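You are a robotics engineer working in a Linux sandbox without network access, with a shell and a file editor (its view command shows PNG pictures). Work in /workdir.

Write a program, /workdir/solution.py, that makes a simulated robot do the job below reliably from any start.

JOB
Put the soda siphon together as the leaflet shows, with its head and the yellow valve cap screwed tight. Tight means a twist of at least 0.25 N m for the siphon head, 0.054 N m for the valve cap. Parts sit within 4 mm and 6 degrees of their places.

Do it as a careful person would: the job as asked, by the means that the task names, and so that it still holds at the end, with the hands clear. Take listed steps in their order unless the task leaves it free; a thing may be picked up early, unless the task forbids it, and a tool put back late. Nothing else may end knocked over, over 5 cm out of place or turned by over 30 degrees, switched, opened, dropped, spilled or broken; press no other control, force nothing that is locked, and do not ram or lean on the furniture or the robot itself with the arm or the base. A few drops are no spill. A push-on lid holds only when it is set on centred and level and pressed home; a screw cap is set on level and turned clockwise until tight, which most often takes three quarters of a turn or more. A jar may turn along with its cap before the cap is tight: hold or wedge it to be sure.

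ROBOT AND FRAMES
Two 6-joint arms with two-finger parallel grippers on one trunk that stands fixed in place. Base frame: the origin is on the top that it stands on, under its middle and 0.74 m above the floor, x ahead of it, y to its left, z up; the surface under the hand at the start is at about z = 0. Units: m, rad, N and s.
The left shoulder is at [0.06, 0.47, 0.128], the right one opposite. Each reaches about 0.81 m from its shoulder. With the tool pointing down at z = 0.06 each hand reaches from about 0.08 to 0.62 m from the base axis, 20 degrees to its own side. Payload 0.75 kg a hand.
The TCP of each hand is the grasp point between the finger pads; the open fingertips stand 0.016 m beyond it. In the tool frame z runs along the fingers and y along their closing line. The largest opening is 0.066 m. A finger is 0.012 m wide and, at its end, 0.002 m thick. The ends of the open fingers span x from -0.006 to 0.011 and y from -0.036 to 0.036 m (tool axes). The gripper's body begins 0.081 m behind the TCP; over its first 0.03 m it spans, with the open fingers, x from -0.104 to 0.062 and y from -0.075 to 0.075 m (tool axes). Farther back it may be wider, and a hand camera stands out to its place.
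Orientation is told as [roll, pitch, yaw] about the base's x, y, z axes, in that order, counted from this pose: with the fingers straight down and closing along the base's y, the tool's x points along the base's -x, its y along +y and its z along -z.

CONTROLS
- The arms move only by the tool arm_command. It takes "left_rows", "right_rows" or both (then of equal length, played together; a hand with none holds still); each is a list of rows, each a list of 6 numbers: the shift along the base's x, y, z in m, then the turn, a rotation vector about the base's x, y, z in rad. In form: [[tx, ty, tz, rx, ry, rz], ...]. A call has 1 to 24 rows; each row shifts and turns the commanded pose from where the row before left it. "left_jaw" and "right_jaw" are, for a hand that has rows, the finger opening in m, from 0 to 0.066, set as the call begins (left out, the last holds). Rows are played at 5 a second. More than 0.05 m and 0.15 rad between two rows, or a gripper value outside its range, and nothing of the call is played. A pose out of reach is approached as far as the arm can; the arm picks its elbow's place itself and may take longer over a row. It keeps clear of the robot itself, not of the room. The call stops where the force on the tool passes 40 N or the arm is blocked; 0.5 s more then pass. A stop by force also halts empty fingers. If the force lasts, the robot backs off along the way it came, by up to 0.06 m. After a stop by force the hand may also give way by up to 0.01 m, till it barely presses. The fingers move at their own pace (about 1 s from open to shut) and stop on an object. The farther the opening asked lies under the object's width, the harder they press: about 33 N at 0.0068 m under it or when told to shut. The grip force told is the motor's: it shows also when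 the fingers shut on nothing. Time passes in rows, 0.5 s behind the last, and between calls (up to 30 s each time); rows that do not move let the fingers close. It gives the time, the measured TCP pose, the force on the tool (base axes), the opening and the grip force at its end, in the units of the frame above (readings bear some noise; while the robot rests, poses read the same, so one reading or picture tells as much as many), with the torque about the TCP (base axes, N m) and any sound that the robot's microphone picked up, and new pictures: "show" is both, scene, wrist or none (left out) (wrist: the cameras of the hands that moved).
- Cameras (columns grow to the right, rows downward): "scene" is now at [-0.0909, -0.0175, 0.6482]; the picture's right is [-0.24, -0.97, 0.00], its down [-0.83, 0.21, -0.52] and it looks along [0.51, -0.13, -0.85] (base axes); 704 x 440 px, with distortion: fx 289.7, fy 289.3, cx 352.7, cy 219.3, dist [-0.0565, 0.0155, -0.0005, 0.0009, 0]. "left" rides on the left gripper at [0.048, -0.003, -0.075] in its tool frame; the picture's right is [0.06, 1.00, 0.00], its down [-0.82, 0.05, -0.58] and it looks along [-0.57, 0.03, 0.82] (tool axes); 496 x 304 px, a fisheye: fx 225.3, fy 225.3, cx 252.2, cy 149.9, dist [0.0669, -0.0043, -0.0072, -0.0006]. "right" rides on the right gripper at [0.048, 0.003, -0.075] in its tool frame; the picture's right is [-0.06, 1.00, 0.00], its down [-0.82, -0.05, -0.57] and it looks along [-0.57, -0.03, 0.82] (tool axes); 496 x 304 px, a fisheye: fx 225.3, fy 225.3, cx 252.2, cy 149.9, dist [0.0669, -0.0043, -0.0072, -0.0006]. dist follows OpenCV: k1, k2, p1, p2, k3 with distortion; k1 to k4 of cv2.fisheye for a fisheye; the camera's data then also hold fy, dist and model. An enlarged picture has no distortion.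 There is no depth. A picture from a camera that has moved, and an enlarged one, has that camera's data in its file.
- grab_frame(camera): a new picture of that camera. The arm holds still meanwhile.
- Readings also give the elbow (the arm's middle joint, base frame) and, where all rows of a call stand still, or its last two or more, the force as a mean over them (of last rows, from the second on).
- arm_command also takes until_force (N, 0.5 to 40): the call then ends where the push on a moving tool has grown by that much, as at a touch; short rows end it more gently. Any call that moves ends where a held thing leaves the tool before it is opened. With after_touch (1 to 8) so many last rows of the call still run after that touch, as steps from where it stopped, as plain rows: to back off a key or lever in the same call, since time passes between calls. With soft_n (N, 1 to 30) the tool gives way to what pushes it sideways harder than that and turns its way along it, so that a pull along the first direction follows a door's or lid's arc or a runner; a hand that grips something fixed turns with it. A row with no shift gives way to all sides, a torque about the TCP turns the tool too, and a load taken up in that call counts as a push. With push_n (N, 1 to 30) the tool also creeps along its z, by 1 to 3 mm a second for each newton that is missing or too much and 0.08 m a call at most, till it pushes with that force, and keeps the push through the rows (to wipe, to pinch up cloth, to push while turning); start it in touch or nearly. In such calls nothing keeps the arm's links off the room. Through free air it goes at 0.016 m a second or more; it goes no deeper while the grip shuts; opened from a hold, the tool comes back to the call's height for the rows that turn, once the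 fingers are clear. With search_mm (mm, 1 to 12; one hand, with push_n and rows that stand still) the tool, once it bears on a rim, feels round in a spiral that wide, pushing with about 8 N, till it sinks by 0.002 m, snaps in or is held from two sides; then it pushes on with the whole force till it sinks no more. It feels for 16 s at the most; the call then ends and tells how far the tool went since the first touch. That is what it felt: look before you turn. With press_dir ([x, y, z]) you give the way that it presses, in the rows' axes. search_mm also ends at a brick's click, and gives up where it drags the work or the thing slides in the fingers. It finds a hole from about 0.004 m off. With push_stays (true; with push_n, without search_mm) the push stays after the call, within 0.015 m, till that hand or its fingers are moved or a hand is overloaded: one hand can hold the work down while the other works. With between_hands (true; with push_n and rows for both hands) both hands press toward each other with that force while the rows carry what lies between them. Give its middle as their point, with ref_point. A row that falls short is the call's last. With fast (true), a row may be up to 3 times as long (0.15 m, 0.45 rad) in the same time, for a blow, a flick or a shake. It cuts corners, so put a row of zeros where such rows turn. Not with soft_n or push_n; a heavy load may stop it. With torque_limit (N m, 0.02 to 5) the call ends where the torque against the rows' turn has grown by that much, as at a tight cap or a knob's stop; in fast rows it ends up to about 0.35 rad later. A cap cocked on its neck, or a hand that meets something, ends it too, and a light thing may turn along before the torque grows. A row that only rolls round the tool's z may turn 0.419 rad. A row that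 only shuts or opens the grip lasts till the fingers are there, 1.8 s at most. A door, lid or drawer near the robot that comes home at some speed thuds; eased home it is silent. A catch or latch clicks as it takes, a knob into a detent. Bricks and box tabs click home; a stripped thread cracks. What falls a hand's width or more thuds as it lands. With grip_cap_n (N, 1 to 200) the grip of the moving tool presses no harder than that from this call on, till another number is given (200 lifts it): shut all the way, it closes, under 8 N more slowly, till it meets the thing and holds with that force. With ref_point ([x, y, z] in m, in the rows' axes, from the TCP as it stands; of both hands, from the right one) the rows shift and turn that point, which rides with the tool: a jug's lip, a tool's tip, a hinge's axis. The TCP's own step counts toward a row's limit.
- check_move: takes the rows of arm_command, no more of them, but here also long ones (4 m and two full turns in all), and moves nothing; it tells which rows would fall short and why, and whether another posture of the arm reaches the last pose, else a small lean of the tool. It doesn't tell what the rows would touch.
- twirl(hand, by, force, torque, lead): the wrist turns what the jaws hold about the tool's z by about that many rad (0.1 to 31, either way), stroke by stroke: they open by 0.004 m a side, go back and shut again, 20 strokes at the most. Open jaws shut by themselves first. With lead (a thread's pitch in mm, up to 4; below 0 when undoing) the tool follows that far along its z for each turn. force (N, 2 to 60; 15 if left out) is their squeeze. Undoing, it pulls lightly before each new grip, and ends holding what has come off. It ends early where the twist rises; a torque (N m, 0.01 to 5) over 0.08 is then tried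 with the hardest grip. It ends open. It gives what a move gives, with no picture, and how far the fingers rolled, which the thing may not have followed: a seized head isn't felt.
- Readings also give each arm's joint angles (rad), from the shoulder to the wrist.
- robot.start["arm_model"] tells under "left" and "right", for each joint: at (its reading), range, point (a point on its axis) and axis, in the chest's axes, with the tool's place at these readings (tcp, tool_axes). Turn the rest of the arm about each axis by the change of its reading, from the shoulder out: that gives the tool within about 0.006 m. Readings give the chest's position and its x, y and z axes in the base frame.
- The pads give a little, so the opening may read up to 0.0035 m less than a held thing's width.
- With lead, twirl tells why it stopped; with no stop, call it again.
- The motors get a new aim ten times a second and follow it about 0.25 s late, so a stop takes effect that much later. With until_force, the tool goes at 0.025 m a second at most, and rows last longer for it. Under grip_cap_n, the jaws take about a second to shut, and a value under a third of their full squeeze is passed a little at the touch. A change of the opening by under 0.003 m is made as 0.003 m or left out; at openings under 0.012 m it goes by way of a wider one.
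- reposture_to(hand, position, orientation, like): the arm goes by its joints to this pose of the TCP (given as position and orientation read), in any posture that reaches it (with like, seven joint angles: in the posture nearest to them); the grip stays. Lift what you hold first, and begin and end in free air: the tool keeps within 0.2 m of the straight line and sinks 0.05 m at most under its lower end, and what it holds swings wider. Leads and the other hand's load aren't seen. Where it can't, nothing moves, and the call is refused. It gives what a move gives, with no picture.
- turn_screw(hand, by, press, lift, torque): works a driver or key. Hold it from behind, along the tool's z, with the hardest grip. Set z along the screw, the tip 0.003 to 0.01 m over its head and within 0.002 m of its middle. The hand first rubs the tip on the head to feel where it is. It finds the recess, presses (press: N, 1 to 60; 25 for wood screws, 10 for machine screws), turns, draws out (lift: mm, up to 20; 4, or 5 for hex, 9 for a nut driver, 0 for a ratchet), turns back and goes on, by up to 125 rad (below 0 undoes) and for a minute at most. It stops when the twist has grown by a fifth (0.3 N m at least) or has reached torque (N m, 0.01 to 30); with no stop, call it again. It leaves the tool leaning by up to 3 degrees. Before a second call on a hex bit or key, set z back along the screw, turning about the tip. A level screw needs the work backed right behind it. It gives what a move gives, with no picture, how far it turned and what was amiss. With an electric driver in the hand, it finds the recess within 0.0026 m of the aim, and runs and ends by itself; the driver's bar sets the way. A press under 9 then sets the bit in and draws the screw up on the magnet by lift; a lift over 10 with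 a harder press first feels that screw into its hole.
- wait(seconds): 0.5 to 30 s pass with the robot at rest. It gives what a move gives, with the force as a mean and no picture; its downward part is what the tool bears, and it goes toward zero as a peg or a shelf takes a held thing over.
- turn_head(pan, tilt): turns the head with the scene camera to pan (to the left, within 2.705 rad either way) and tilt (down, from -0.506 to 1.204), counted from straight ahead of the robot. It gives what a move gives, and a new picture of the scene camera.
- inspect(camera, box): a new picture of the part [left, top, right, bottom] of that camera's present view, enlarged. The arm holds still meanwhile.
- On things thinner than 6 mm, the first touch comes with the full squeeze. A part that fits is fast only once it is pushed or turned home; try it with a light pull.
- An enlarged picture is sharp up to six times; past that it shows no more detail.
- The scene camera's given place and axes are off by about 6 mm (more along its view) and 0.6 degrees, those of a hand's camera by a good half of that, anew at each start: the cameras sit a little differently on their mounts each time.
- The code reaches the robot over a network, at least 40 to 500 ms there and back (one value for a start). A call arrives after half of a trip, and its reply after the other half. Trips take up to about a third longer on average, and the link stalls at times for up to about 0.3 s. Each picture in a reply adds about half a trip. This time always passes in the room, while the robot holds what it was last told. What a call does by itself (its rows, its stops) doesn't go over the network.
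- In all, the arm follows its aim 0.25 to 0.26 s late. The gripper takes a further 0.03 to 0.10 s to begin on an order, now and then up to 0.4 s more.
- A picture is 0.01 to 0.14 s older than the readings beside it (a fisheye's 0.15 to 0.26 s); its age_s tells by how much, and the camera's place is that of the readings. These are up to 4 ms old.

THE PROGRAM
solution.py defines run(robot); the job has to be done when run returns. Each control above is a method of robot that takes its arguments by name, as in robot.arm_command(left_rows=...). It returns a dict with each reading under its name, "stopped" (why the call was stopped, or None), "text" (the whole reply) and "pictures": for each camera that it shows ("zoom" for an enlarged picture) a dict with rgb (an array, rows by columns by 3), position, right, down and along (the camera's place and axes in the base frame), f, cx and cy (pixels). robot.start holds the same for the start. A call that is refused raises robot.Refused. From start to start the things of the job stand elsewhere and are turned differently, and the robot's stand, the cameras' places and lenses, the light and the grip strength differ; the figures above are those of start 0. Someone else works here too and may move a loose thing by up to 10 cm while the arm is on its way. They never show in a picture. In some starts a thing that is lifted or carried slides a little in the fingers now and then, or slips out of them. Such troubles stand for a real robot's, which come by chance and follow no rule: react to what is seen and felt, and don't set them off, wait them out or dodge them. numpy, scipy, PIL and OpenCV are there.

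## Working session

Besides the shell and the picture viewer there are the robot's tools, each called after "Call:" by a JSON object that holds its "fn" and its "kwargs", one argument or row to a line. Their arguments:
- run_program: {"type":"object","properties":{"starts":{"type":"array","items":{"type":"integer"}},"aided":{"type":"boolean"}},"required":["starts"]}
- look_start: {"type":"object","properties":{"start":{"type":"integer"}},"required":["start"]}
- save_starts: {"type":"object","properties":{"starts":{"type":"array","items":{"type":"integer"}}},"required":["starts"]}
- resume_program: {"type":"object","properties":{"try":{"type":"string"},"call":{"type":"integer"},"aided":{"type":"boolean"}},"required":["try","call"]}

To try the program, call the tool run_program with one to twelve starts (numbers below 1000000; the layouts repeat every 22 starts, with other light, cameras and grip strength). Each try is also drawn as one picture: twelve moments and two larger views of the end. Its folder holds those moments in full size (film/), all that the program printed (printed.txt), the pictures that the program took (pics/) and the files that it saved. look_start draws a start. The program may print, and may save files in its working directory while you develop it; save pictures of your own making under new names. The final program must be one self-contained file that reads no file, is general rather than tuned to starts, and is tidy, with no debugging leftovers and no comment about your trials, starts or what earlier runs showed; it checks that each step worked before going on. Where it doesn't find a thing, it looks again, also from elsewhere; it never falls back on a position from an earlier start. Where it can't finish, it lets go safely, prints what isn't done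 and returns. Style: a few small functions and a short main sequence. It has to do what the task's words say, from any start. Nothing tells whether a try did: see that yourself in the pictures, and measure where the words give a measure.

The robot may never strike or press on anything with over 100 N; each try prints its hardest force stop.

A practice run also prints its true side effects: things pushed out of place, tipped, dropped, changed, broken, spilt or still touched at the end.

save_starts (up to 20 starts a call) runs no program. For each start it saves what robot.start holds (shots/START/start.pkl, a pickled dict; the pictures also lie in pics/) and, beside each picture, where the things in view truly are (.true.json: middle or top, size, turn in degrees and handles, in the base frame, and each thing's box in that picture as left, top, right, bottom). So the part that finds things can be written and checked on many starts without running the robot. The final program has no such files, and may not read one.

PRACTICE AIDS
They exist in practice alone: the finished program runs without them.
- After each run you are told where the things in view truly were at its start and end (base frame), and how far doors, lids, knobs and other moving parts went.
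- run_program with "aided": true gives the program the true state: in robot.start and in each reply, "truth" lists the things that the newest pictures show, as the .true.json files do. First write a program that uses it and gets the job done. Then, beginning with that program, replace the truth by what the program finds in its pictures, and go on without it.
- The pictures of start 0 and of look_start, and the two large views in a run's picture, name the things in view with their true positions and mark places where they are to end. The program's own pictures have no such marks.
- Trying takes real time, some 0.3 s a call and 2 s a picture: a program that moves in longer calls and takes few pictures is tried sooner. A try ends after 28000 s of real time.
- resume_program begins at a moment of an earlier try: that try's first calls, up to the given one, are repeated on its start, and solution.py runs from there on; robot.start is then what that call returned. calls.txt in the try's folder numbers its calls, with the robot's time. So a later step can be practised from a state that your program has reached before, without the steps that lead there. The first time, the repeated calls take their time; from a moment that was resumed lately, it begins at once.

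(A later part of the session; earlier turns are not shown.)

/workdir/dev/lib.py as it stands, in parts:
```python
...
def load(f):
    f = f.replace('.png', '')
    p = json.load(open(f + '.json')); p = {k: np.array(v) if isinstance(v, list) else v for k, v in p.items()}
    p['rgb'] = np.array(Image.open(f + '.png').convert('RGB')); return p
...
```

```bash
cd /workdir; sed -n '/= hold/,/Traceback/p' runs/016_start5/log.txt | grep -v "move by"| cut -c1-230
```

```text
[357   664s] ===== hold
[361   687s] left jaws 0.063 {} -> 0.0628 0.1
[366   704s]   see l.bottle 0.69/352 d2.5 r0.5  | bottle rel [  0.  -0. 111.] tilt [0. 0.] true [  0.   0. 111.] 0 y-124.0 off[ 1.3  0.1 -0.5 -3.2  1.8 -4.6]
[369   711s]   see l.bottle 0.76/412 d0.7 r0.6  | bottle rel [ -0.   -0.1 111. ] tilt [ 0. -0.] true [  0.   0. 111.] 0 y-124.0 off[ 1.3  0.1 -0.5 -3.3  2.  -4.6]
[377   724s] left glide by [-10.7 -23.   -5.9] err [-0.4 -0.7  0.1] [ 0.   0.1 -0.2] left 22 18 14 11 6 3 0 -1 side 1.2 1.1 0.8 0.8 0.9 1.3 0.9 0.3 F [2.2, -4.4, -1.2] w 0.0628
[379   725s]   see l.bottle 0.72/427 d0.6 r0.5  | bottle rel [  0.    0.2 111. ] tilt [-0.1  0. ] true [  0.   0. 111.] 0 y-124.0 off[ 1.3  0.  -0.6 -3.2  1.9 -4.7]
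[382   732s] left glide by [ 0.3  0.9 -0.5] err [ 0.  -0.1  0. ] [ 0.1 -0.2 -0.8] left -1 0 0 side 0.6 0.5 0.1 F [-0.6, -0.1, -1.5] w 0.0628
[383   734s] left jaws 0.0 {'grip_cap_n': 200} -> 0.037 28.8
[383   734s] ===== head
[385   736s]   see s.head 0.84/381 d2.7 r0.4  | head rel [-170.8  -56.7   35.6] tilt [-0.1 -0. ] true [-171.  -58.   36.] 0 y-83.0
[386   739s] right jaws 0.066 {} -> 0.0655 0.0
[392   763s]   see r.head 0.76/284 d3.2 r0.5  | head rel [-170.5  -55.9   35.5] tilt [-0. -0.] true [-171.  -58.   36.] 0 y-83.0 off[-0.2 -0.2 -0.1 -0.   0.8  1.2]
[395   769s]   see r.head 0.74/357 d0.5 r0.4  | head rel [-170.2  -56.1   35.5] tilt [-0.  0.] true [-171.  -58.   36.] 0 y-83.0 off[-0.2 -0.2 -0.1 -0.1  0.7  1.2]
[404   781s] right glide by [  0.3   0.3 -29.5] err [0.1 0.6 0.6] [ 0.1 -0.1 -0.1] left 26 22 18 14 11 6 3 1 1 side 1.5 0.3 1.3 0.1 0.2 0.3 0.4 0.4 0.6 F [0.5, 3.2, -0.9] w 0.0655
[406   782s]   see r.head 0.82/330 d0.2 r0.5  | head rel [-170.2  -56.3   35.5] tilt [ 0. -0.] true [-171.  -58.   36.] 0 y-83.0 off[-0.2 -0.2 -0.1  0.   0.7  1.2]
[408   786s] right glide by [ 0.1 -0.7 -0.7] err [-0.2  0.4  0.9] [-0.  -0.1 -0.1] left 1 1 side 0.4 0.4 F [0.6, 0.7, -1.6] w 0.0655
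[409   788s] right jaws 0.0 {'grip_cap_n': 200} -> 0.0494 29.2
[412   792s] right glide by [0. 0. 8.] err [ 0.5 -0.1 -0.1] [0.7 0.1 0.3] left 3 0 0 side 0.4 0.3 0.5 F [-0.9, 0.0, -3.7] w 0.0494
[414   793s]   see r.head 0.77/296 d0.8 r0.5  | head rel [-169.9  -55.8   43.8] tilt [0.7 0.2] true [-171.  -58.   44.] 1 y-83.0 off[-0.2 -0.2 -0.1  0.1  0.7  1.4]
[419   812s]   see r.bottle 0.60/251 d4.0 r0.5  | bottle rel [ -0.2   0.1 111. ] tilt [-0.  -0.1] true [  0.   0. 111.] 0 y-124.0 off[-1.3  0.3 -0.1  2.1  1.7  2.4]
[421   817s]   see r.head 0.67/302 d0.2 r0.4  | head rel [ 36.7 -65.  294.3] tilt [-0.5  2.9] true [ 36. -66. 296.] 0 y-45.0 off[-1.2  0.3 -0.1  2.   1.7  2.1]
[426   824s]   see r.bottle 0.00/None d-1.0, r.head 0.60/393 d0.1 r0.4, l.bottle 0.58/383 d3.3 r0.5, l.head 0.04/131 d11.7, s.bottle 0.73/208 d2.3 r0.7, s.head 0.82/159 d3.0 r1.1  | head rel [  4.   -1.8 298.5] tilt [ 0.4 -1.5] tr
[439   847s] right glide by [-6.4  0.1 -9.1] err [-0.8 -1.3 -0.6] [-0.3  0.2 -0. ] left 6 2 1 0 0 1 -1 -1 -1 -1 -1 -1 -1 side 1.9 1.3 0.9 1.4 1.2 1.1 0.6 0.6 0.5 1.3 1.2 0.8 1.3 F [-1.5, -4.3, -6.7] w 0.0494
[443   848s]   see r.bottle 0.00/None d-1.0, r.head 0.56/398 d0.1 r0.5, l.bottle 0.60/409 d1.1 r0.8, l.head 0.81/79 d10.0 r0.9, s.bottle 0.71/187 d2.5 r1.0, s.head 0.71/179 d6.3 ODDS  | head rel [ -1.5  -8.3 291.6] tilt [-0.9  0.3
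[459   875s] right glide by [  0.9   6.9 -29.2] err [-0.4  0.3  1.7] [ 0.1  0.1 -0.3] left 27 22 19 15 11 8 8 5 -1 -1 -1 -1 -2 -1 1 2 side 1.0 0.8 0.9 0.3 0.1 1.3 1.6 1.1 1.4 1.3 1.2 1.2 0.1 0.6 0.6 0.8 F [0.8, 0.5, 0.0] w 0.0495
[463   876s]   see r.bottle 0.00/None d-1.0, r.head 0.73/363 d7.1 r0.7, l.bottle 0.19/387 d1.0, l.head 0.19/105 d5.1, s.bottle 0.21/210 d8.6, s.head 0.20/120 d4.9  | head rel [  9.   10.6 277.6] tilt [-4.3  4.3] true [  0.   7. 26
[471   895s] right glide by [ -7.4 -10.5 -36.3] err [ 5.3  6.  26.1] [ 0.7 -0.3 -0. ] left 33 30 29 27 27 27 27 27 side 3.9 2.7 2.8 1.9 1.6 1.5 1.5 1.5 F [5.5, 3.5, 8.2] w 0.0494
[475   896s]   see r.bottle 0.00/None d-1.0, r.head 0.76/378 d2.4 r0.6, l.bottle 0.28/175 d3.2, l.head 0.20/111 d5.9, s.bottle 0.08/85 d2.8, s.head 0.31/104 d5.0  | head rel [  1.5  -1.6 261.6] tilt [ 2.4 -1.6] true [ -3.  -1. 251
[477   911s] q6 -1.739 lag 0.000 T [-0.29, -0.22, 0.1] F [3.2, -1.5, -1.3] p [194.9 -96.5 249.8] LT -0.02 ([0.191, -0.096, 0.251], [0.214, 0.287], -91.0, 1)
[479   917s] q6 -0.783 lag 0.004 T [0.13, 0.08, 0.08] F [3.4, 2.0, -1.8] p [193.3 -95.3 249.4] LT 0.07 ([0.189, -0.096, 0.251], [0.214, 0.288], -145.0, 2)
[481   923s] q6 0.167 lag 0.014 T [0.01, -0.23, 0.04] F [2.7, -0.9, -1.1] p [195.  -96.4 249.1] LT 0.08 ([0.19, -0.095, 0.25], [0.214, 0.287], 166.0, 2)
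[483   930s] q6 1.121 lag 0.019 T [-0.39, -0.29, 0.03] F [2.5, -0.6, 0.1] p [195.7 -96.9 248.1] LT 0.09 ([0.192, -0.096, 0.25], [0.213, 0.286], 112.0, 1)
[485   936s] q6 2.084 lag 0.017 T [-0.55, 0.18, 0.03] F [5.3, 4.5, 7.6] p [195.4 -96.7 246.5] LT 0.14 ([0.192, -0.097, 0.249], [0.213, 0.286], 57.0, 1)
[487   941s] q6 2.803 lag 0.018 T [-0.22, 0.17, 0.05] F [4.9, 3.7, 6.0] p [195.7 -96.2 246.1] LT 0.09 ([0.191, -0.097, 0.249], [0.213, 0.285], 15.0, 1)
[488   944s] right jaws 0.066 {} -> 0.066 0.0
[498   956s] right glide by [-0. -0. 48.] err [-0.9  0.1 -0.1] [0.2 0.2 0.1] left 44 37 29 20 12 5 2 0 0 0 side 3.7 3.1 1.4 0.9 0.5 0.8 0.8 0.6 0.3 0.9 F [1.7, 2.3, 1.4] w 0.066
[510   978s] right glide by [  1.6   1.4 -52.3] err [-0.3 -0.5 -1. ] [ 0.  -0.1  0. ] left 47 41 32 24 16 10 4 2 -1 -1 side 1.1 0.4 0.4 1.1 0.9 0.7 0.4 1.2 0.4 0.6 F [-0.9, -3.1, -3.4] w 0.066
[511   981s] right jaws 0.0 {'grip_cap_n': 200} -> 0.0485 28.9
[512   981s] q6 -0.338 lag 0.004 T [-0.06, 0.0, -0.03] F [2.1, -0.3, -0.2] p [198.4 -97.3 245.5] LT 0.06 ([0.195, -0.096, 0.248], [0.213, 0.284], 15.0, 0)
[514   987s] q6 0.607 lag 0.019 T [-0.55, -0.22, 0.03] F [1.4, 3.2, 0.7] p [197.6 -97.  246.4] LT -0.09 ([0.194, -0.096, 0.248], [0.212, 0.283], -39.0, 0)
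[516   994s] q6 1.574 lag 0.012 T [-0.84, 0.18, 0.08] F [1.7, 5.4, 3.9] p [195.5 -95.9 246.2] LT -0.07 ([0.192, -0.096, 0.248], [0.211, 0.284], -94.0, 1)
[518  1000s] q6 2.535 lag 0.011 T [-0.23, 0.33, 0.06] F [2.8, 5.8, 1.4] p [196.1 -94.8 246.1] LT 0.03 ([0.191, -0.095, 0.247], [0.211, 0.283], -150.0, 1)
[520  1003s] q6 2.815 lag 0.011 T [-0.01, 0.1, 0.1] F [2.8, 5.1, -0.2] p [196.7 -94.9 245.9] LT 0.09 ([0.192, -0.095, 0.247], [0.211, 0.283], -166.0, 1)
[521  1006s] right jaws 0.066 {} -> 0.066 0.1
[531  1017s] right glide by [-0.1  0.  48. ] err [-0.6  0.1  0.2] [-0.  -0.   0.1] left 40 33 26 17 10 3 1 -0 -0 -0 side 2.3 1.7 0.3 1.0 1.0 0.5 0.8 0.7 0.2 0.6 F [-0.7, -2.5, -3.4] w 0.066
[541  1037s] right glide by [  0.4  -1.5 -48.1] err [0.2 0.3 0.2] [-0.5  0.2 -0. ] left 39 33 26 20 11 5 0 0 side 0.5 0.5 0.4 0.4 1.2 0.2 0.2 0.4 F [-1.2, -0.2, -2.6] w 0.066
[542  1040s] right jaws 0.0 {'grip_cap_n': 200} -> 0.0485 28.4
[543  1040s] q6 -0.331 lag 0.004 T [-0.12, 0.02, -0.07] F [2.4, 2.4, 1.2] p [199.2 -95.1 246.4] LT -0.02 ([0.195, -0.093, 0.247], [0.211, 0.282], -166.0, 0)
[545  1046s] q6 0.610 lag 0.023 T [-0.61, -0.34, 0.08] F [3.1, 5.2, 0.8] p [200.1 -95.5 246.3] LT -0.05 ([0.197, -0.094, 0.246], [0.21, 0.282], 140.0, 0)
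[547  1052s] q6 1.573 lag 0.019 T [-0.88, 0.18, 0.06] F [2.6, 5.4, 5.1] p [199.7 -95.6 245.8] LT -0.02 ([0.197, -0.095, 0.246], [0.21, 0.281], 85.0, 0)
[549  1059s] q6 2.542 lag 0.011 T [-0.3, 0.31, 0.06] F [2.2, 3.9, 1.4] p [199.2 -95.5 245.1] LT 0.03 ([0.196, -0.096, 0.245], [0.21, 0.281], 29.0, 0)
[551  1062s] q6 2.823 lag 0.009 T [-0.27, 0.25, 0.03] F [2.6, 3.3, 1.5] p [199.3 -95.4 245.2] LT 0.01 ([0.195, -0.096, 0.245], [0.209, 0.281], 13.0, 0)
[552  1064s] right jaws 0.066 {} -> 0.066 0.0
[560  1074s] right glide by [-0.1 -0.1 48. ] err [ 0.7 -0.1  0. ] [ 0.5 -0.3  0.2] left 42 34 26 19 9 1 -0 -0 side 0.5 0.9 1.0 1.7 0.9 0.6 0.3 0.7 F [1.7, 5.7, 3.8] w 0.066
[573  1097s] right glide by [ -1.1   1.5 -48. ] err [-0.2  0.  -0.6] [-0.1  0.   0. ] left 43 36 30 22 17 12 2 -2 -2 -1 -1 side 0.5 0.6 0.7 0.9 0.8 0.2 0.6 1.3 0.5 0.5 0.2 F [0.8, 2.7, 0.5] w 0.066
[574  1099s] right jaws 0.0 {'grip_cap_n': 200} -> 0.049 29.3
[575  1099s] q6 -0.317 lag -0.000 T [-0.18, 0.29, 0.06] F [1.6, 2.0, 3.2] p [200.  -96.1 245. ] LT -0.03 ([0.196, -0.096, 0.245], [0.21, 0.281], 19.0, 0)
[577  1106s] q6 0.628 lag 0.014 T [-0.37, -0.28, 0.03] F [0.6, 0.4, 0.7] p [199.9 -95.9 244.6] LT -0.23 ([0.195, -0.096, 0.245], [0.209, 0.28], -38.0, 0)
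[579  1112s] q6 1.588 lag 0.014 T [-0.73, 0.14, 0.07] F [1.6, 2.7, 1.2] p [199.1 -95.6 244.1] LT -0.03 ([0.194, -0.095, 0.244], [0.209, 0.28], -94.0, 0)
[581  1118s] q6 2.550 lag 0.013 T [-0.2, 0.3, 0.18] F [0.1, 0.5, 0.3] p [199.2 -94.9 243.7] LT -0.09 ([0.194, -0.094, 0.244], [0.208, 0.28], -150.0, 1)
[583  1121s] q6 2.837 lag 0.006 T [-0.05, 0.15, 0.11] F [1.8, 3.7, -0.9] p [199.7 -94.8 243.9] LT -0.07 ([0.195, -0.094, 0.244], [0.208, 0.28], -167.0, 0)
[584  1124s] right jaws 0.066 {} -> 0.066 0.0
[593  1134s] right glide by [ 0. -0. 48.] err [-0.1 -0.2  0.2] [ 0.4 -0.1 -0. ] left 40 33 26 19 11 1 0 -0 -0 side 0.6 0.6 1.0 0.2 0.9 1.0 1.1 0.4 0.2 F [0.3, 0.2, -0.4] w 0.066
[606  1157s] right glide by [  0.1  -0.1 -47.6] err [-0.2 -0.3 -0.5] [-0.1  0.1 -0.1] left 40 34 27 22 16 10 1 -1 -1 -1 -1 side 0.8 0.1 0.5 0.4 0.6 0.2 0.8 1.2 0.5 0.3 0.3 F [0.5, 3.6, 0.9] w 0.066
[607  1160s] right jaws 0.0 {'grip_cap_n': 200} -> 0.0484 28.7
[608  1160s] q6 -0.303 lag -0.000 T [-0.26, 0.27, -0.08] F [1.3, 2.3, 2.8] p [200.5 -95.4 243.4] LT 0.02 ([0.196, -0.093, 0.244], [0.208, 0.279], -167.0, 0)
[609  1162s]    !! arm_command stopped in row 4 (right hand): the torque grew by the amount asked; the commanded pose is now the measured one ['stopped in row 4 (right hand): the torque grew by the amount asked; the commanded pose
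[610  1162s] q6 -0.208 lag 0.000 T [-0.02, 0.23, -0.23] F [-0.1, 0.7, 0.8] p [199.7 -95.6 243.6] LT 0.23 ([0.195, -0.093, 0.244], [0.208, 0.28], -171.0, 0)
[610  1162s] --- probing
[612  1164s] q6 -0.217 lag 0.019 T [-0.05, 0.25, -0.07] F [0.4, 0.3, 0.6] p [199.6 -95.6 243.6] LT 0.08 ([0.195, -0.093, 0.244], [0.208, 0.28], -171.0, 0)
[614  1166s] q6 -0.212 lag 0.024 T [-0.03, 0.23, 0.1] F [0.7, -0.6, 0.4] p [199.6 -95.6 243.6] LT -0.01 ([0.195, -0.093, 0.244], [0.208, 0.28], -171.0, 0)
[616  1168s] q6 -0.210 lag 0.032 T [-0.03, 0.27, 0.12] F [1.9, -0.1, 1.2] p [199.6 -95.6 243.6] LT -0.02 ([0.195, -0.093, 0.244], [0.208, 0.28], -171.0, 0)
[618  1170s] q6 -0.205 lag 0.037 T [0.07, 0.24, 0.22] F [0.8, -0.7, 0.3] p [199.5 -95.5 243.6] LT -0.12 ([0.195, -0.093, 0.244], [0.208, 0.28], -171.0, 0)
[620  1172s] q6 -0.201 lag 0.044 T [0.12, -0.05, 0.29] F [-0.1, -3.1, 0.1] p [199.5 -95.5 243.6] LT -0.24 ([0.195, -0.093, 0.244], [0.208, 0.28], -172.0, 0)
[622  1174s] q6 -0.196 lag 0.048 T [-0.31, 0.47, 0.38] F [2.3, 3.3, 8.5] p [199.5 -95.5 243.6] LT -0.18 ([0.195, -0.093, 0.244], [0.208, 0.28], -172.0, 0)
[624  1176s] q6 -0.186 lag 0.048 T [0.09, -0.04, 0.41] F [0.0, -3.6, -0.3] p [199.4 -95.5 243.6] LT -0.26 ([0.195, -0.093, 0.244], [0.208, 0.28], -172.0, 0)
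[626  1178s] q6 -0.177 lag 0.049 T [-0.3, 0.43, 0.42] F [2.6, 2.1, 6.9] p [199.3 -95.4 243.6] LT -0.23 ([0.195, -0.093, 0.244], [0.208, 0.28], -172.0, 0)
[628  1180s] q6 -0.170 lag 0.052 T [0.08, -0.02, 0.42] F [-0.7, -3.4, 0.7] p [199.2 -95.4 243.6] LT -0.29 ([0.195, -0.093, 0.244], [0.208, 0.28], -173.0, 1)
[630  1182s] q6 -0.162 lag 0.055 T [-0.3, 0.17, 0.44] F [1.5, 1.5, 4.3] p [199.2 -95.4 243.7] LT -0.27 ([0.195, -0.093, 0.244], [0.208, 0.28], -173.0, 1)
[632  1184s] q6 -0.152 lag 0.054 T [-0.28, 0.08, 0.41] F [-0.1, 0.8, 2.5] p [199.2 -95.5 243.6] LT -0.27 ([0.195, -0.093, 0.244], [0.208, 0.28], -174.0, 1)
[634  1186s] q6 -0.139 lag 0.051 T [0.14, 0.22, 0.37] F [0.1, -3.3, 0.1] p [199.3 -95.8 243.4] LT -0.23 ([0.195, -0.093, 0.244], [0.208, 0.28], -174.0, 1)
[636  1188s] q6 -0.129 lag 0.052 T [-0.26, 0.4, 0.45] F [1.8, 3.5, 6.3] p [199.4 -95.8 243.4] LT -0.28 ([0.195, -0.093, 0.244], [0.208, 0.28], -175.0, 1)
[638  1189s] q6 -0.122 lag 0.054 T [0.09, -0.16, 0.38] F [-1.3, -3.6, -0.7] p [199.3 -95.8 243.4] LT -0.34 ([0.195, -0.093, 0.244], [0.208, 0.28], -175.0, 1)
[640  1191s] q6 -0.106 lag 0.049 T [-0.26, 0.45, 0.35] F [1.4, 2.1, 6.7] p [199.4 -95.9 243.3] LT -0.21 ([0.195, -0.093, 0.244], [0.208, 0.28], -176.0, 1)
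[642  1193s] q6 -0.095 lag 0.047 T [0.11, -0.15, 0.3] F [-0.6, -3.2, 0.8] p [199.5 -95.9 243.3] LT -0.31 ([0.195, -0.093, 0.244], [0.208, 0.28], -177.0, 0)
[644  1195s] q6 -0.088 lag 0.050 T [-0.24, 0.46, 0.34] F [1.7, 2.1, 8.0] p [199.6 -96.  243.3] LT -0.19 ([0.195, -0.093, 0.244], [0.208, 0.28], -177.0, 0)
[646  1197s] q6 -0.076 lag 0.048 T [0.08, -0.17, 0.33] F [-0.2, -3.0, -0.8] p [199.6 -96.  243.3] LT -0.29 ([0.195, -0.094, 0.244], [0.208, 0.279], -178.0, 0)
[648  1199s] q6 -0.044 lag 0.026 T [-0.22, 0.42, 0.11] F [1.6, 2.6, 6.0] p [199.7 -96.1 243.2] LT -0.09 ([0.195, -0.093, 0.244], [0.208, 0.279], -180.0, 0)
[650  1201s] q6 -0.038 lag 0.030 T [0.07, 0.2, 0.08] F [1.2, -0.5, -0.5] p [199.8 -96.  243.2] LT -0.12 ([0.196, -0.093, 0.244], [0.208, 0.279], -180.0, 0)
[652  1203s] q6 -0.030 lag 0.032 T [0.19, -0.24, 0.15] F [-1.3, -3.1, -1.2] p [199.8 -96.1 243.3] LT -0.2 ([0.195, -0.093, 0.244], [0.208, 0.279], 180.0, 0)
[654  1205s] q6 -0.021 lag 0.033 T [0.3, 0.15, 0.19] F [0.0, -2.6, -0.5] p [199.7 -96.2 243.2] LT -0.17 ([0.195, -0.094, 0.244], [0.208, 0.279], 179.0, 0)
[656  1206s] q6 -0.007 lag 0.029 T [-0.21, 0.26, 0.05] F [1.9, 2.2, 3.7] p [199.8 -96.1 243.2] LT -0.05 ([0.196, -0.094, 0.244], [0.208, 0.279], 178.0, 0)
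[658  1208s] q6 0.000 lag 0.032 T [-0.31, -0.08, 0.08] F [0.9, 1.3, 1.6] p [199.9 -96.1 243.2] LT -0.19 ([0.196, -0.094, 0.244], [0.208, 0.279], 178.0, 0)
[660  1210s] q6 0.016 lag 0.026 T [0.26, 0.07, 0.08] F [-0.8, -4.5, -1.3] p [200.  -96.2 243.1] LT -0.11 ([0.196, -0.094, 0.244], [0.208, 0.279], 177.0, 0)
[662  1212s] q6 0.022 lag 0.031 T [-0.13, 0.12, 0.08] F [-0.2, 1.9, -0.4] p [200.  -96.1 243.1] LT -0.14 ([0.196, -0.094, 0.244], [0.208, 0.279], 176.0, 0)
[664  1214s] q6 0.033 lag 0.029 T [-0.17, 0.13, 0.06] F [0.8, 2.7, 0.0] p [200.1 -96.1 243.1] LT -0.11 ([0.196, -0.093, 0.244], [0.208, 0.279], 176.0, 0)
[666  1216s] q6 0.041 lag 0.031 T [-0.32, -0.15, 0.08] F [1.5, 3.8, 3.2] p [200.7 -95.8 243.1] LT -0.13 ([0.196, -0.093, 0.243], [0.208, 0.279], 175.0, 0)
[668  1218s] q6 0.060 lag 0.022 T [0.22, 0.19, 0.05] F [0.2, -4.2, -0.2] p [200.7 -95.8 243.1] LT -0.06 ([0.196, -0.093, 0.243], [0.208, 0.279], 174.0, 0)
[670  1220s] q6 0.068 lag 0.024 T [0.29, 0.18, 0.07] F [-0.3, -2.2, 0.1] p [200.6 -95.8 243.1] LT -0.09 ([0.196, -0.093, 0.243], [0.208, 0.279], 174.0, 0)
[674  1222s]   see r.bottle 0.26/27 d10.9, r.head 0.23/250 d7.9, l.bottle 0.31/102 d2.6, l.head 0.20/162 d5.4, s.bottle 0.06/30 d13.7, s.head 0.02/30 d7.1  | head rel [  0.8  -6.9 252.1] tilt [14.3 -8.9] true [ -1.   2. 243.] 0 y1
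[675  1233s] right jaws 0.066 {} -> 0.066 0.0
[679  1238s]   see l.bottle 0.39/85 d1.5, l.head 0.11/159 d8.4, r.bottle 0.26/45 d27.2, r.head 0.21/407 d8.4  | head rel [  0.5  -6.3 252.1] tilt [14.4 -8.8] true [  0.   2. 243.] 0 y174.0 off[ 1.3  0.1 -0.3 -3.6  2.6 -5. ]
[682  1262s] ===== cap
[684  1263s]   see s.cap 0.69/54 d7.2 r0.3  | cap rel [ -12.7 -167.9    8.8] tilt [ 0. -0.] true [ -12. -166.    9.] 0 y-126.0
[685  1266s] right jaws 0.046 {} -> 0.046 0.1
[691  1286s]   see r.cap 0.36/55 d10.7  | cap rel [ -12.7 -167.9    8.8] tilt [ 0. -0.] true [ -12. -166.    9.] 0 y-126.0 off[-1.  -1.4 -0.2 -0.3 -0.7 -0.1]
[691  1286s] Traceback (most recent call last):
```

View /workdir/runs/016_start5/film.png

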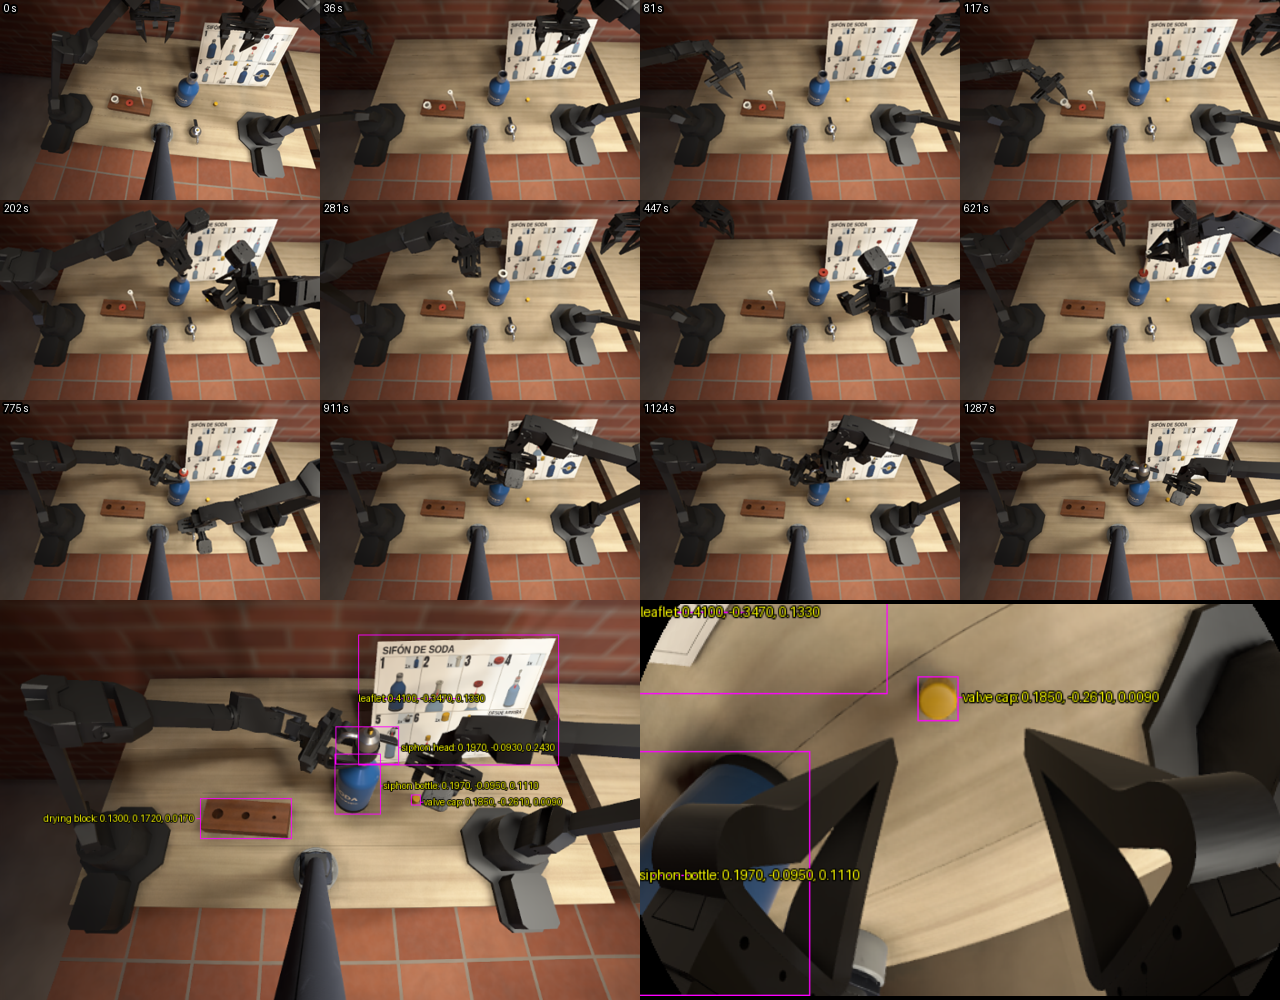

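```bash
cd /workdir; sed -n '/= head/,/q6/p' runs/016_start5/log.txt | grep see | cut -c1-400 | tail -6; cd runs/016_start5; ls o4[1-7]*; ls -l --time-style=full-iso pics | awk 'NR%25==2{print $7,$9}' | cut -c1-8,19-; ls -l --time-style=full-iso ../016_start3/pics | awk 'NR%25==2{print $7,$9}' | cut -c1-8,19-; cat /workdir/mont.py
```

```text
[419   812s]   see r.bottle 0.60/251 d4.0 r0.5  | bottle rel [ -0.2   0.1 111. ] tilt [-0.  -0.1] true [  0.   0. 111.] 0 y-124.0 off[-1.3  0.3 -0.1  2.1  1.7  2.4]
[421   817s]   see r.head 0.67/302 d0.2 r0.4  | head rel [ 36.7 -65.  294.3] tilt [-0.5  2.9] true [ 36. -66. 296.] 0 y-45.0 off[-1.2  0.3 -0.1  2.   1.7  2.1]
[426   824s]   see r.bottle 0.00/None d-1.0, r.head 0.60/393 d0.1 r0.4, l.bottle 0.58/383 d3.3 r0.5, l.head 0.04/131 d11.7, s.bottle 0.73/208 d2.3 r0.7, s.head 0.82/159 d3.0 r1.1  | head rel [  4.   -1.8 298.5] tilt [ 0.4 -1.5] true [  2.  -2. 300.] 2 y-43.0 off[-0.8 -0.3  0.3  0.7  0.5 -0.6]
[443   848s]   see r.bottle 0.00/None d-1.0, r.head 0.56/398 d0.1 r0.5, l.bottle 0.60/409 d1.1 r0.8, l.head 0.81/79 d10.0 r0.9, s.bottle 0.71/187 d2.5 r1.0, s.head 0.71/179 d6.3 ODDS  | head rel [ -1.5  -8.3 291.6] tilt [-0.9  0.3] true [ -3.  -2. 290.] 1 y-43.0 off[-0.9 -0.8  0.5  0.5  1.5 -0.7]
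[463   876s]   see r.bottle 0.00/None d-1.0, r.head 0.73/363 d7.1 r0.7, l.bottle 0.19/387 d1.0, l.head 0.19/105 d5.1, s.bottle 0.21/210 d8.6, s.head 0.20/120 d4.9  | head rel [  9.   10.6 277.6] tilt [-4.3  4.3] true [  0.   7. 262.] 11 y-42.0 off[-1.  -1.8 -0.5 -0.6 -1.9 -0.2]
[475   896s]   see r.bottle 0.00/None d-1.0, r.head 0.76/378 d2.4 r0.6, l.bottle 0.28/175 d3.2, l.head 0.20/111 d5.9, s.bottle 0.08/85 d2.8, s.head 0.31/104 d5.0  | head rel [  1.5  -1.6 261.6] tilt [ 2.4 -1.6] true [ -3.  -1. 251.] 1 y-42.0 off[-1.  -1.4 -0.2 -0.3 -0.7 -0.1]
o414_right_head.jpg
o419_right_bottle.jpg
o421_right_head.jpg
o426_left_bottle.jpg
o426_left_head.jpg
o426_right_bottle.jpg
o426_right_head.jpg
o426_scene_bottle.jpg
o426_scene_head.jpg
o443_left_bottle.jpg
o443_left_head.jpg
o443_right_bottle.jpg
o443_right_head.jpg
o443_scene_bottle.jpg
o443_scene_head.jpg
o463_left_bottle.jpg
o463_left_head.jpg
o463_right_bottle.jpg
o463_right_head.jpg
o463_scene_bottle.jpg
o463_scene_head.jpg
o475_left_bottle.jpg
o475_left_head.jpg
o475_right_bottle.jpg
o475_right_head.jpg
o475_scene_bottle.jpg
o475_scene_head.jpg
00:00:00 000_left.json
00:00:00 046_zoom.png
00:00:00 140_zoom.json
00:00:00 212_zoom.png
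00:00:00 253_zoom.json
00:00:00 325_zoom.png
00:00:00 403_zoom.json
00:00:00 475_zoom.png
00:00:00 532_left.json
00:00:00 602_left.png
00:00:00 675_left.json
00:00:00 700_left.png
00:00:00 726_left.json
00:00:00 000_left.json
00:00:00 044_zoom.png
00:00:00 131_zoom.json
00:00:00 192_zoom.png
00:00:00 245_zoom.json
00:00:00 325_zoom.png
00:00:00 394_zoom.json
import sys
from PIL import Image, ImageDraw
def mont(files, out, cols=2, scale=1.0):
    ims=[Image.open(f).convert('RGB') for f in files]
    ims=[i.resize((int(i.width*scale),int(i.height*scale)),Image.LANCZOS) for i in ims]
    w=max(i.width for i in ims); h=max(i.height for i in ims)
    rows=(len(ims)+cols-1)//cols
    W=Image.new('RGB',(w*cols,h*rows))
    d=ImageDraw.Draw(W)
    for k,i in enumerate(ims):
        W.paste(i,((k%cols)*w,(k//cols)*h))
        d.text(((k%cols)*w+3,(k//cols)*h+3),'/'.join(files[k].split('/')[-3:]).replace('/pics',''),fill=(0,255,0))
    W.save(out)
if __name__=='__main__':
    mont(sys.argv[4:],sys.argv[1],int(sys.argv[2]),float(sys.argv[3]))
```

```bash
cd /workdir; cat > dev/sh.py <<'E'
import sys,cv2,numpy as np
cols,size=int(sys.argv[1]),int(sys.argv[2]); ims=[cv2.imread(f) for f in sys.argv[3:]]
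W=np.zeros((size*((len(ims)+cols-1)//cols),size*cols,3),np.uint8)
for k,i in enumerate(ims):
    s=size/max(i.shape[:2]); i=cv2.resize(i,None,fx=s,fy=s,interpolation=cv2.INTER_AREA)[:size,:size]; W[k//cols*size:,k%cols*size:][:i.shape[0],:i.shape[1]]=i
cv2.imwrite('/workdir/v/m.png',W)
E
R=runs/016_start5; python3 dev/sh.py 3 480 $R/o443_left_bottle.jpg $R/o443_left_head.jpg $R/o443_scene_head.jpg $R/o419_right_bottle.jpg $R/o691_right_cap.jpg $R/pics/$(ls $R/pics | grep left.png | tail -12 | head -1)
```

```text
(no output)
```

View /workdir/v/m.png

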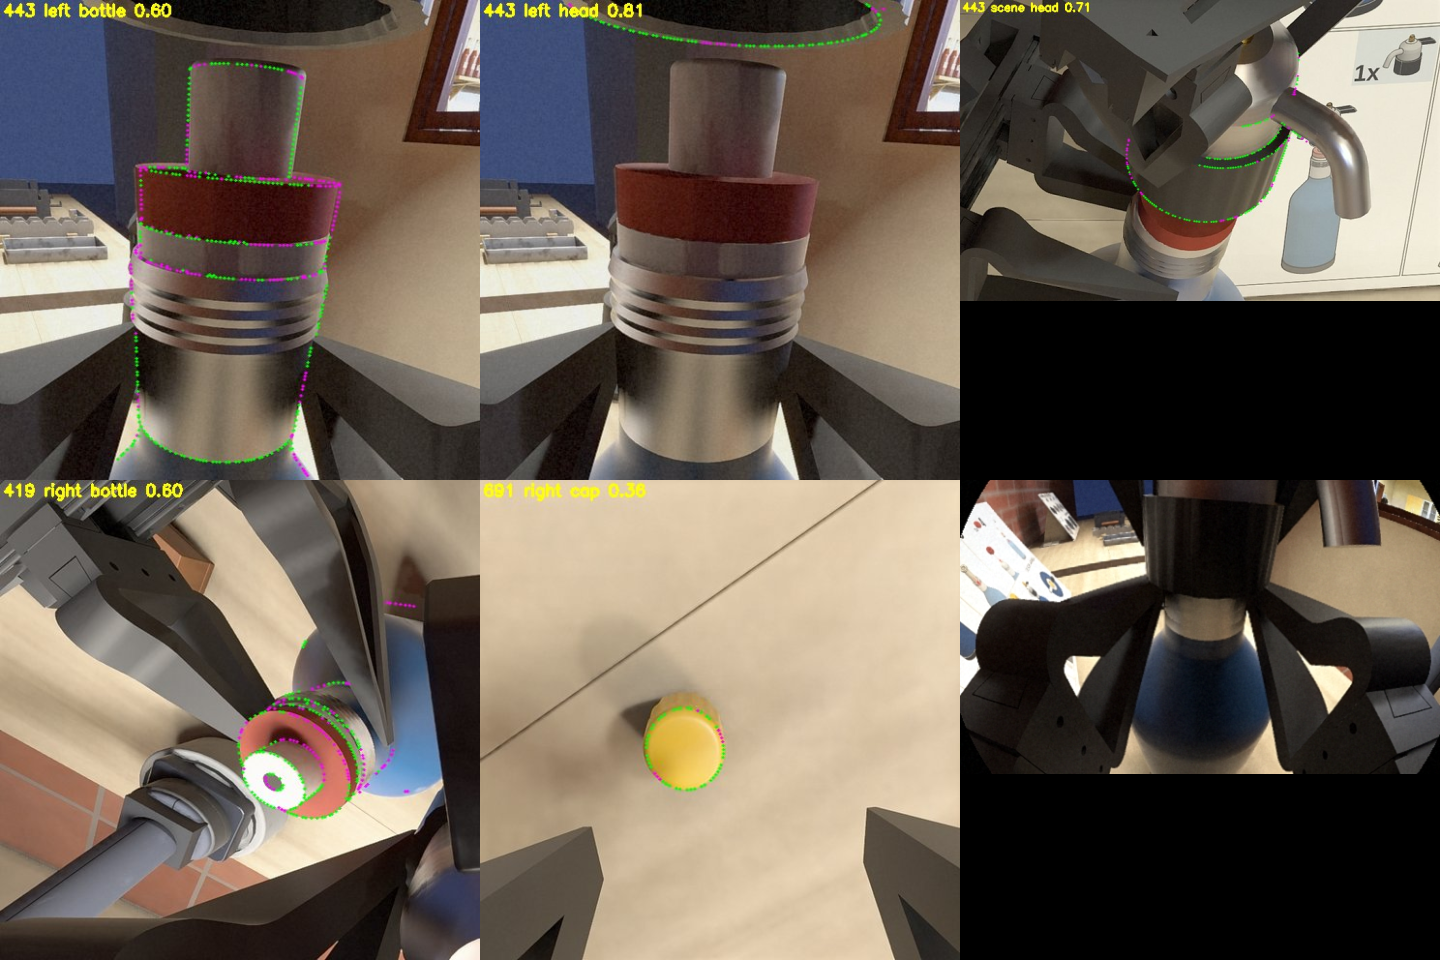

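```bash
cd /workdir; python3 - <<'E'
import pickle
L=pickle.load(open('runs/016_start5/log.pkl','rb'))
for i,(n,k,r) in enumerate(L):
    if n=='grab_frame' and i>470 and (i<606 and i%3==0 or i>=606):
        T={t['name']:t for t in r['truth']}; b,h=T.get('siphon bottle'),T.get('siphon head')
        p=L[i-1][2]
        if i<652 or i>664: print(i+1,b and (b['centre'],b['yaw'],b['tilt']),h and (h['centre'],h['yaw'],h['foot_top_z']),p['right_joint angles'][-1],p['right_wrist_torque'][2],p['left_force'],p['left_wrist_torque'],p['left_grip_width'],p['right_grip_width'])
print(L[646][2]['text'][:1500]); print(L[646][2].keys())
E
```

```text
481 ([0.194, -0.096, 0.112], -125.0, 2) ([0.19, -0.095, 0.25], 166.0, [0.214, 0.287]) 0.166 0.04 [-2.1, -4.4, -0.1] [-0.12, -0.15, 0.08] 0.0369 0.048
487 ([0.194, -0.095, 0.112], -125.0, 1) ([0.191, -0.097, 0.249], 15.0, [0.213, 0.285]) 2.803 0.05 [-2.3, 0.4, 0.1] [-0.06, -0.05, 0.09] 0.0369 0.0483
514 ([0.195, -0.095, 0.111], -125.0, 0) ([0.194, -0.096, 0.248], -39.0, [0.212, 0.283]) 0.606 0.03 [0.0, -2.7, -0.2] [-0.05, 0.05, -0.09] 0.0369 0.048
520 ([0.194, -0.095, 0.112], -125.0, 1) ([0.192, -0.095, 0.247], -166.0, [0.211, 0.283]) 2.813 0.1 [-1.9, -4.7, 0.0] [-0.01, -0.19, 0.09] 0.0369 0.0483
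547 ([0.196, -0.095, 0.111], -126.0, 0) ([0.197, -0.095, 0.246], 85.0, [0.21, 0.281]) 1.573 0.06 [-1.4, -1.7, 0.4] [0.03, -0.07, -0.02] 0.0369 0.0488
577 ([0.196, -0.094, 0.111], -126.0, 0) ([0.195, -0.096, 0.245], -38.0, [0.209, 0.28]) 0.628 0.03 [-0.2, -1.9, 0.8] [0.01, 0.02, -0.23] 0.0369 0.048
583 ([0.196, -0.095, 0.111], -127.0, 0) ([0.195, -0.094, 0.244], -167.0, [0.208, 0.28]) 2.836 0.11 [-1.3, -1.6, -0.1] [-0.07, 0.0, -0.07] 0.0367 0.0484
608 ([0.197, -0.094, 0.111], -127.0, 0) ([0.196, -0.093, 0.244], -167.0, [0.208, 0.279]) -0.304 -0.08 [-0.6, 1.4, -0.7] [-0.06, 0.02, 0.02] 0.0367 0.0484
610 ([0.196, -0.094, 0.111], -128.0, 0) ([0.195, -0.093, 0.244], -171.0, [0.208, 0.28]) -0.209 -0.23 [0.2, 1.0, -0.2] [-0.15, 0.0, 0.23] 0.0367 0.0483
612 ([0.196, -0.094, 0.111], -128.0, 0) ([0.195, -0.093, 0.244], -171.0, [0.208, 0.28]) -0.216 -0.07 [-0.3, 1.3, 0.2] [0.03, 0.04, 0.08] 0.0367 0.0483
614 ([0.196, -0.094, 0.111], -128.0, 0) ([0.195, -0.093, 0.244], -171.0, [0.208, 0.28]) -0.213 0.1 [-0.5, 1.1, 1.2] [0.0, 0.0, -0.01] 0.0367 0.0483
616 ([0.196, -0.094, 0.111], -128.0, 0) ([0.195, -0.093, 0.244], -171.0, [0.208, 0.28]) -0.211 0.12 [0.1, 0.7, 0.4] [-0.01, 0.02, -0.02] 0.0367 0.0483
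618 ([0.196, -0.094, 0.111], -128.0, 0) ([0.195, -0.093, 0.244], -171.0, [0.208, 0.28]) -0.206 0.22 [0.2, 0.1, -0.4] [-0.02, 0.01, -0.12] 0.0367 0.0483
620 ([0.196, -0.094, 0.111], -128.0, 0) ([0.195, -0.093, 0.244], -172.0, [0.208, 0.28]) -0.202 0.29 [-0.5, -0.9, -0.1] [-0.03, -0.01, -0.24] 0.0367 0.0483
622 ([0.196, -0.094, 0.111], -128.0, 0) ([0.195, -0.093, 0.244], -172.0, [0.208, 0.28]) -0.197 0.38 [-0.1, 2.0, 0.3] [-0.28, 0.11, -0.18] 0.0367 0.0483
624 ([0.196, -0.094, 0.111], -128.0, 0) ([0.195, -0.093, 0.244], -172.0, [0.208, 0.28]) -0.188 0.41 [-0.2, -0.4, -0.6] [-0.09, 0.01, -0.26] 0.0367 0.0483
626 ([0.196, -0.094, 0.111], -128.0, 0) ([0.195, -0.093, 0.244], -172.0, [0.208, 0.28]) -0.178 0.42 [0.2, 0.1, 0.5] [-0.3, 0.1, -0.23] 0.0367 0.0483
628 ([0.196, -0.094, 0.111], -128.0, 1) ([0.195, -0.093, 0.244], -173.0, [0.208, 0.28]) -0.169 0.42 [0.8, -1.2, 0.0] [-0.13, 0.05, -0.29] 0.0367 0.0483
630 ([0.196, -0.094, 0.111], -128.0, 1) ([0.195, -0.093, 0.244], -173.0, [0.208, 0.28]) -0.164 0.44 [0.0, -0.1, 0.5] [-0.21, 0.09, -0.27] 0.0367 0.0482
632 ([0.196, -0.095, 0.111], -128.0, 1) ([0.195, -0.093, 0.244], -174.0, [0.208, 0.28]) -0.152 0.41 [0.1, 0.5, -1.1] [-0.18, 0.12, -0.27] 0.0367 0.0482
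634 ([0.196, -0.095, 0.111], -128.0, 1) ([0.195, -0.093, 0.244], -174.0, [0.208, 0.28]) -0.14 0.37 [-0.7, -0.5, 0.0] [-0.22, 0.13, -0.23] 0.0366 0.0482
636 ([0.196, -0.095, 0.111], -128.0, 1) ([0.195, -0.093, 0.244], -175.0, [0.208, 0.28]) -0.131 0.45 [0.4, 0.9, -0.1] [-0.22, 0.14, -0.28] 0.0366 0.0482
638 ([0.196, -0.095, 0.111], -128.0, 1) ([0.195, -0.093, 0.244], -175.0, [0.208, 0.28]) -0.122 0.38 [0.1, -0.3, 0.6] [-0.13, 0.09, -0.34] 0.0366 0.0482
640 ([0.196, -0.095, 0.111], -128.0, 1) ([0.195, -0.093, 0.244], -176.0, [0.208, 0.28]) -0.106 0.35 [0.4, 2.6, 0.5] [-0.25, 0.15, -0.21] 0.0366 0.0482
642 ([0.196, -0.095, 0.111], -129.0, 1) ([0.195, -0.093, 0.244], -177.0, [0.208, 0.28]) -0.094 0.3 [1.5, -1.1, -0.2] [-0.21, 0.06, -0.31] 0.0366 0.0482
644 ([0.196, -0.095, 0.111], -129.0, 0) ([0.195, -0.093, 0.244], -177.0, [0.208, 0.28]) -0.089 0.34 [0.5, 2.0, 0.6] [-0.25, 0.11, -0.19] 0.0366 0.0482
646 ([0.196, -0.095, 0.111], -129.0, 0) ([0.195, -0.094, 0.244], -178.0, [0.208, 0.279]) -0.079 0.33 [0.3, -1.6, 0.2] [-0.2, 0.1, -0.29] 0.0366 0.0482
648 ([0.196, -0.095, 0.111], -129.0, 0) ([0.195, -0.093, 0.244], -180.0, [0.208, 0.279]) -0.044 0.11 [0.0, 0.2, 0.1] [-0.1, 0.05, -0.09] 0.0366 0.0482
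650 ([0.196, -0.095, 0.111], -129.0, 0) ([0.196, -0.093, 0.244], -180.0, [0.208, 0.279]) -0.038 0.08 [-0.1, 1.0, 0.0] [-0.07, 0.06, -0.12] 0.0366 0.0482
652 ([0.196, -0.095, 0.111], -129.0, 0) ([0.195, -0.093, 0.244], 180.0, [0.208, 0.279]) -0.033 0.15 [0.8, -2.0, -0.1] [-0.06, -0.02, -0.2] 0.0366 0.0482
666 ([0.197, -0.095, 0.111], -129.0, 0) ([0.196, -0.093, 0.243], 175.0, [0.208, 0.279]) 0.04 0.08 [0.1, 0.0, 0.2] [-0.12, 0.15, -0.13] 0.0366 0.0481
668 ([0.197, -0.095, 0.111], -129.0, 0) ([0.196, -0.093, 0.243], 174.0, [0.208, 0.279]) 0.059 0.05 [0.3, 1.2, -0.1] [-0.04, 0.0, -0.06] 0.0366 0.0481
670 ([0.197, -0.095, 0.111], -129.0, 0) ([0.196, -0.093, 0.243], 174.0, [0.208, 0.279]) 0.068 0.07 [0.3, 0.9, -0.8] [-0.01, -0.01, -0.09] 0.0366 0.0481
time: 1198.9
left_position: [0.1845, -0.0919, 0.18]
left_orientation: [-1.03, 1.444, 0.061]
left_force: [0.0, 0.2, 0.1]
left_wrist_torque: [-0.1, 0.05, -0.09]
left_grip_width: 0.0366
left_gripper_force: 29.0
left_joint angles: [1.059, 0.496, 0.0, 1.682, 1.873, 1.061, 0.796]
left_elbow: [0.1551, 0.3, 0.3639]
right_position: [0.1924, -0.0939, 0.232]
right_orientation: [-0.049, -0.11, 1.302]
right_force: [1.6, 2.6, 6.0]
right_wrist_torque: [-0.22, 0.42, 0.11]
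right_grip_width: 0.0482
right_gripper_force: 27.9
right_joint angles: [1.255, 0.058, 0.0, 1.492, -0.044, 1.48, -0.044]
right_elbow: [0.084, -0.397, 0.4241]
right joints allow a turn about the tool's z of: [2.967, -2.967]
chest position: [0.0, -0.0001, 0.1281]
chest axes: [[1.0, 0.0, 0.0], [0.0, 1.0, 0.0], [0.0, 0.0, 1.0]]
head pan, tilt: [0.0, 1.148]
dict_keys(['stopped', 'text', 'time', 'left_position', 'left_orientation', 'left_force', 'left_wrist_torque', 'left_grip_width', 'left_gripper_force', 'left_joint angles', 'left_elbow', 'right_position', 'right_orientation', 'right_force', 'right_wrist_torque', 'right_grip_width', 'right_gripper_force', 'right_joint angles', 'right_elbow', "right joints allow a turn about the tool's z of", 'chest position', 'chest axes', 'head pan, tilt', 'truth'])
```

```bash
cd /workdir; R=runs/016_start5/pics; python3 - <<'E'
import glob,cv2,numpy as np
F=sorted(glob.glob('/workdir/runs/016_start5/pics/*_left.png'))
print(len(F))
S=[F[i] for i in (-40,-33,-31,-20,-12,-1)]; print(S)
ims=[(255*(cv2.imread(f)/255.)**.5).astype(np.uint8) for f in S]
cv2.imwrite('/workdir/v/m.png',np.vstack([np.hstack(ims[:3]),np.hstack(ims[3:])]))
E
```

```text
54
['/workdir/runs/016_start5/pics/602_left.png', '/workdir/runs/016_start5/pics/639_left.png', '/workdir/runs/016_start5/pics/667_left.png', '/workdir/runs/016_start5/pics/690_left.png', '/workdir/runs/016_start5/pics/706_left.png', '/workdir/runs/016_start5/pics/728_left.png']
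```

View /workdir/v/m.png

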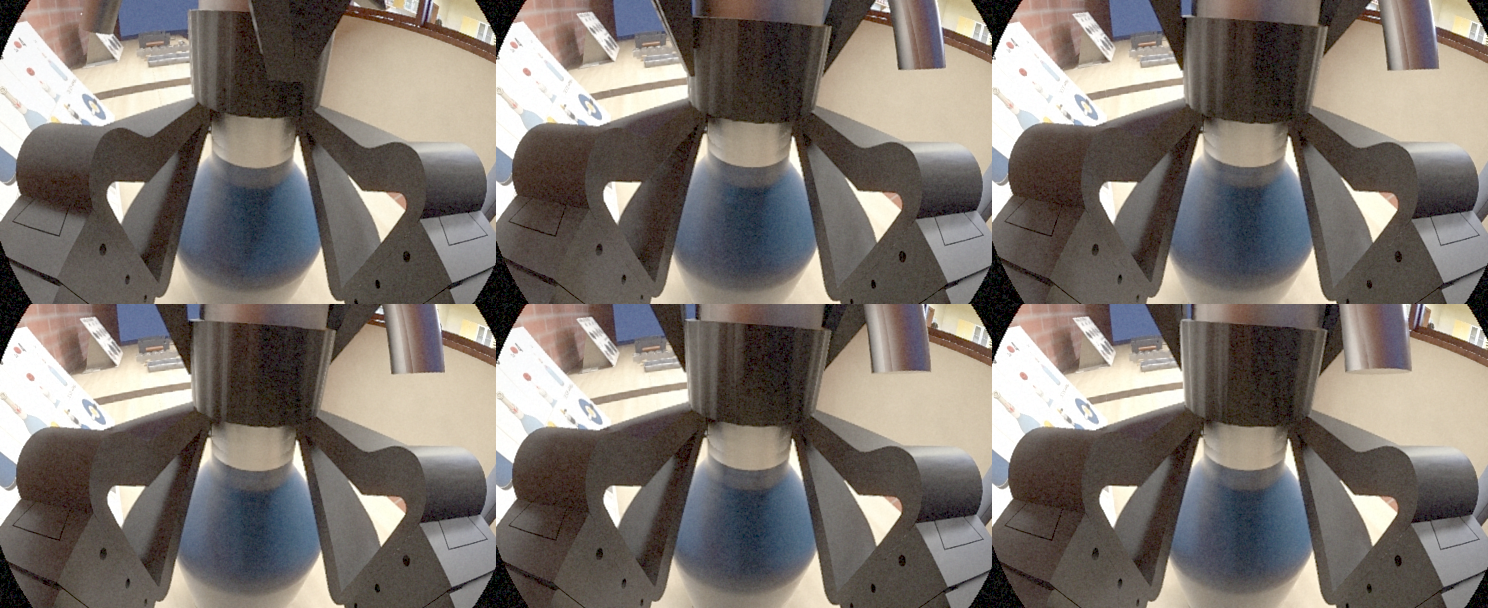

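```bash
cd /workdir
ls runs/006_start1/pics; python3 - <<'E'
import cv2,numpy as np
ims=[cv2.resize(cv2.imread(f'/workdir/shots/{k}/pics/000_scene.png')[90:400,110:600],None,fx=.62,fy=.62,interpolation=cv2.INTER_AREA) for k in range(2,22)]
cv2.imwrite('/workdir/v/m.png',np.vstack([np.hstack(ims[i:i+5]) for i in range(0,20,5)]))
E
```

```text
000_left.json
000_left.png
000_right.json
000_right.png
000_scene.json
000_scene.png
011_zoom.json
011_zoom.png
013_zoom.json
013_zoom.png
016_zoom.json
016_zoom.png
028_zoom.json
028_zoom.png
030_zoom.json
030_zoom.png
033_zoom.json
033_zoom.png
035_scene.json
035_scene.png
```

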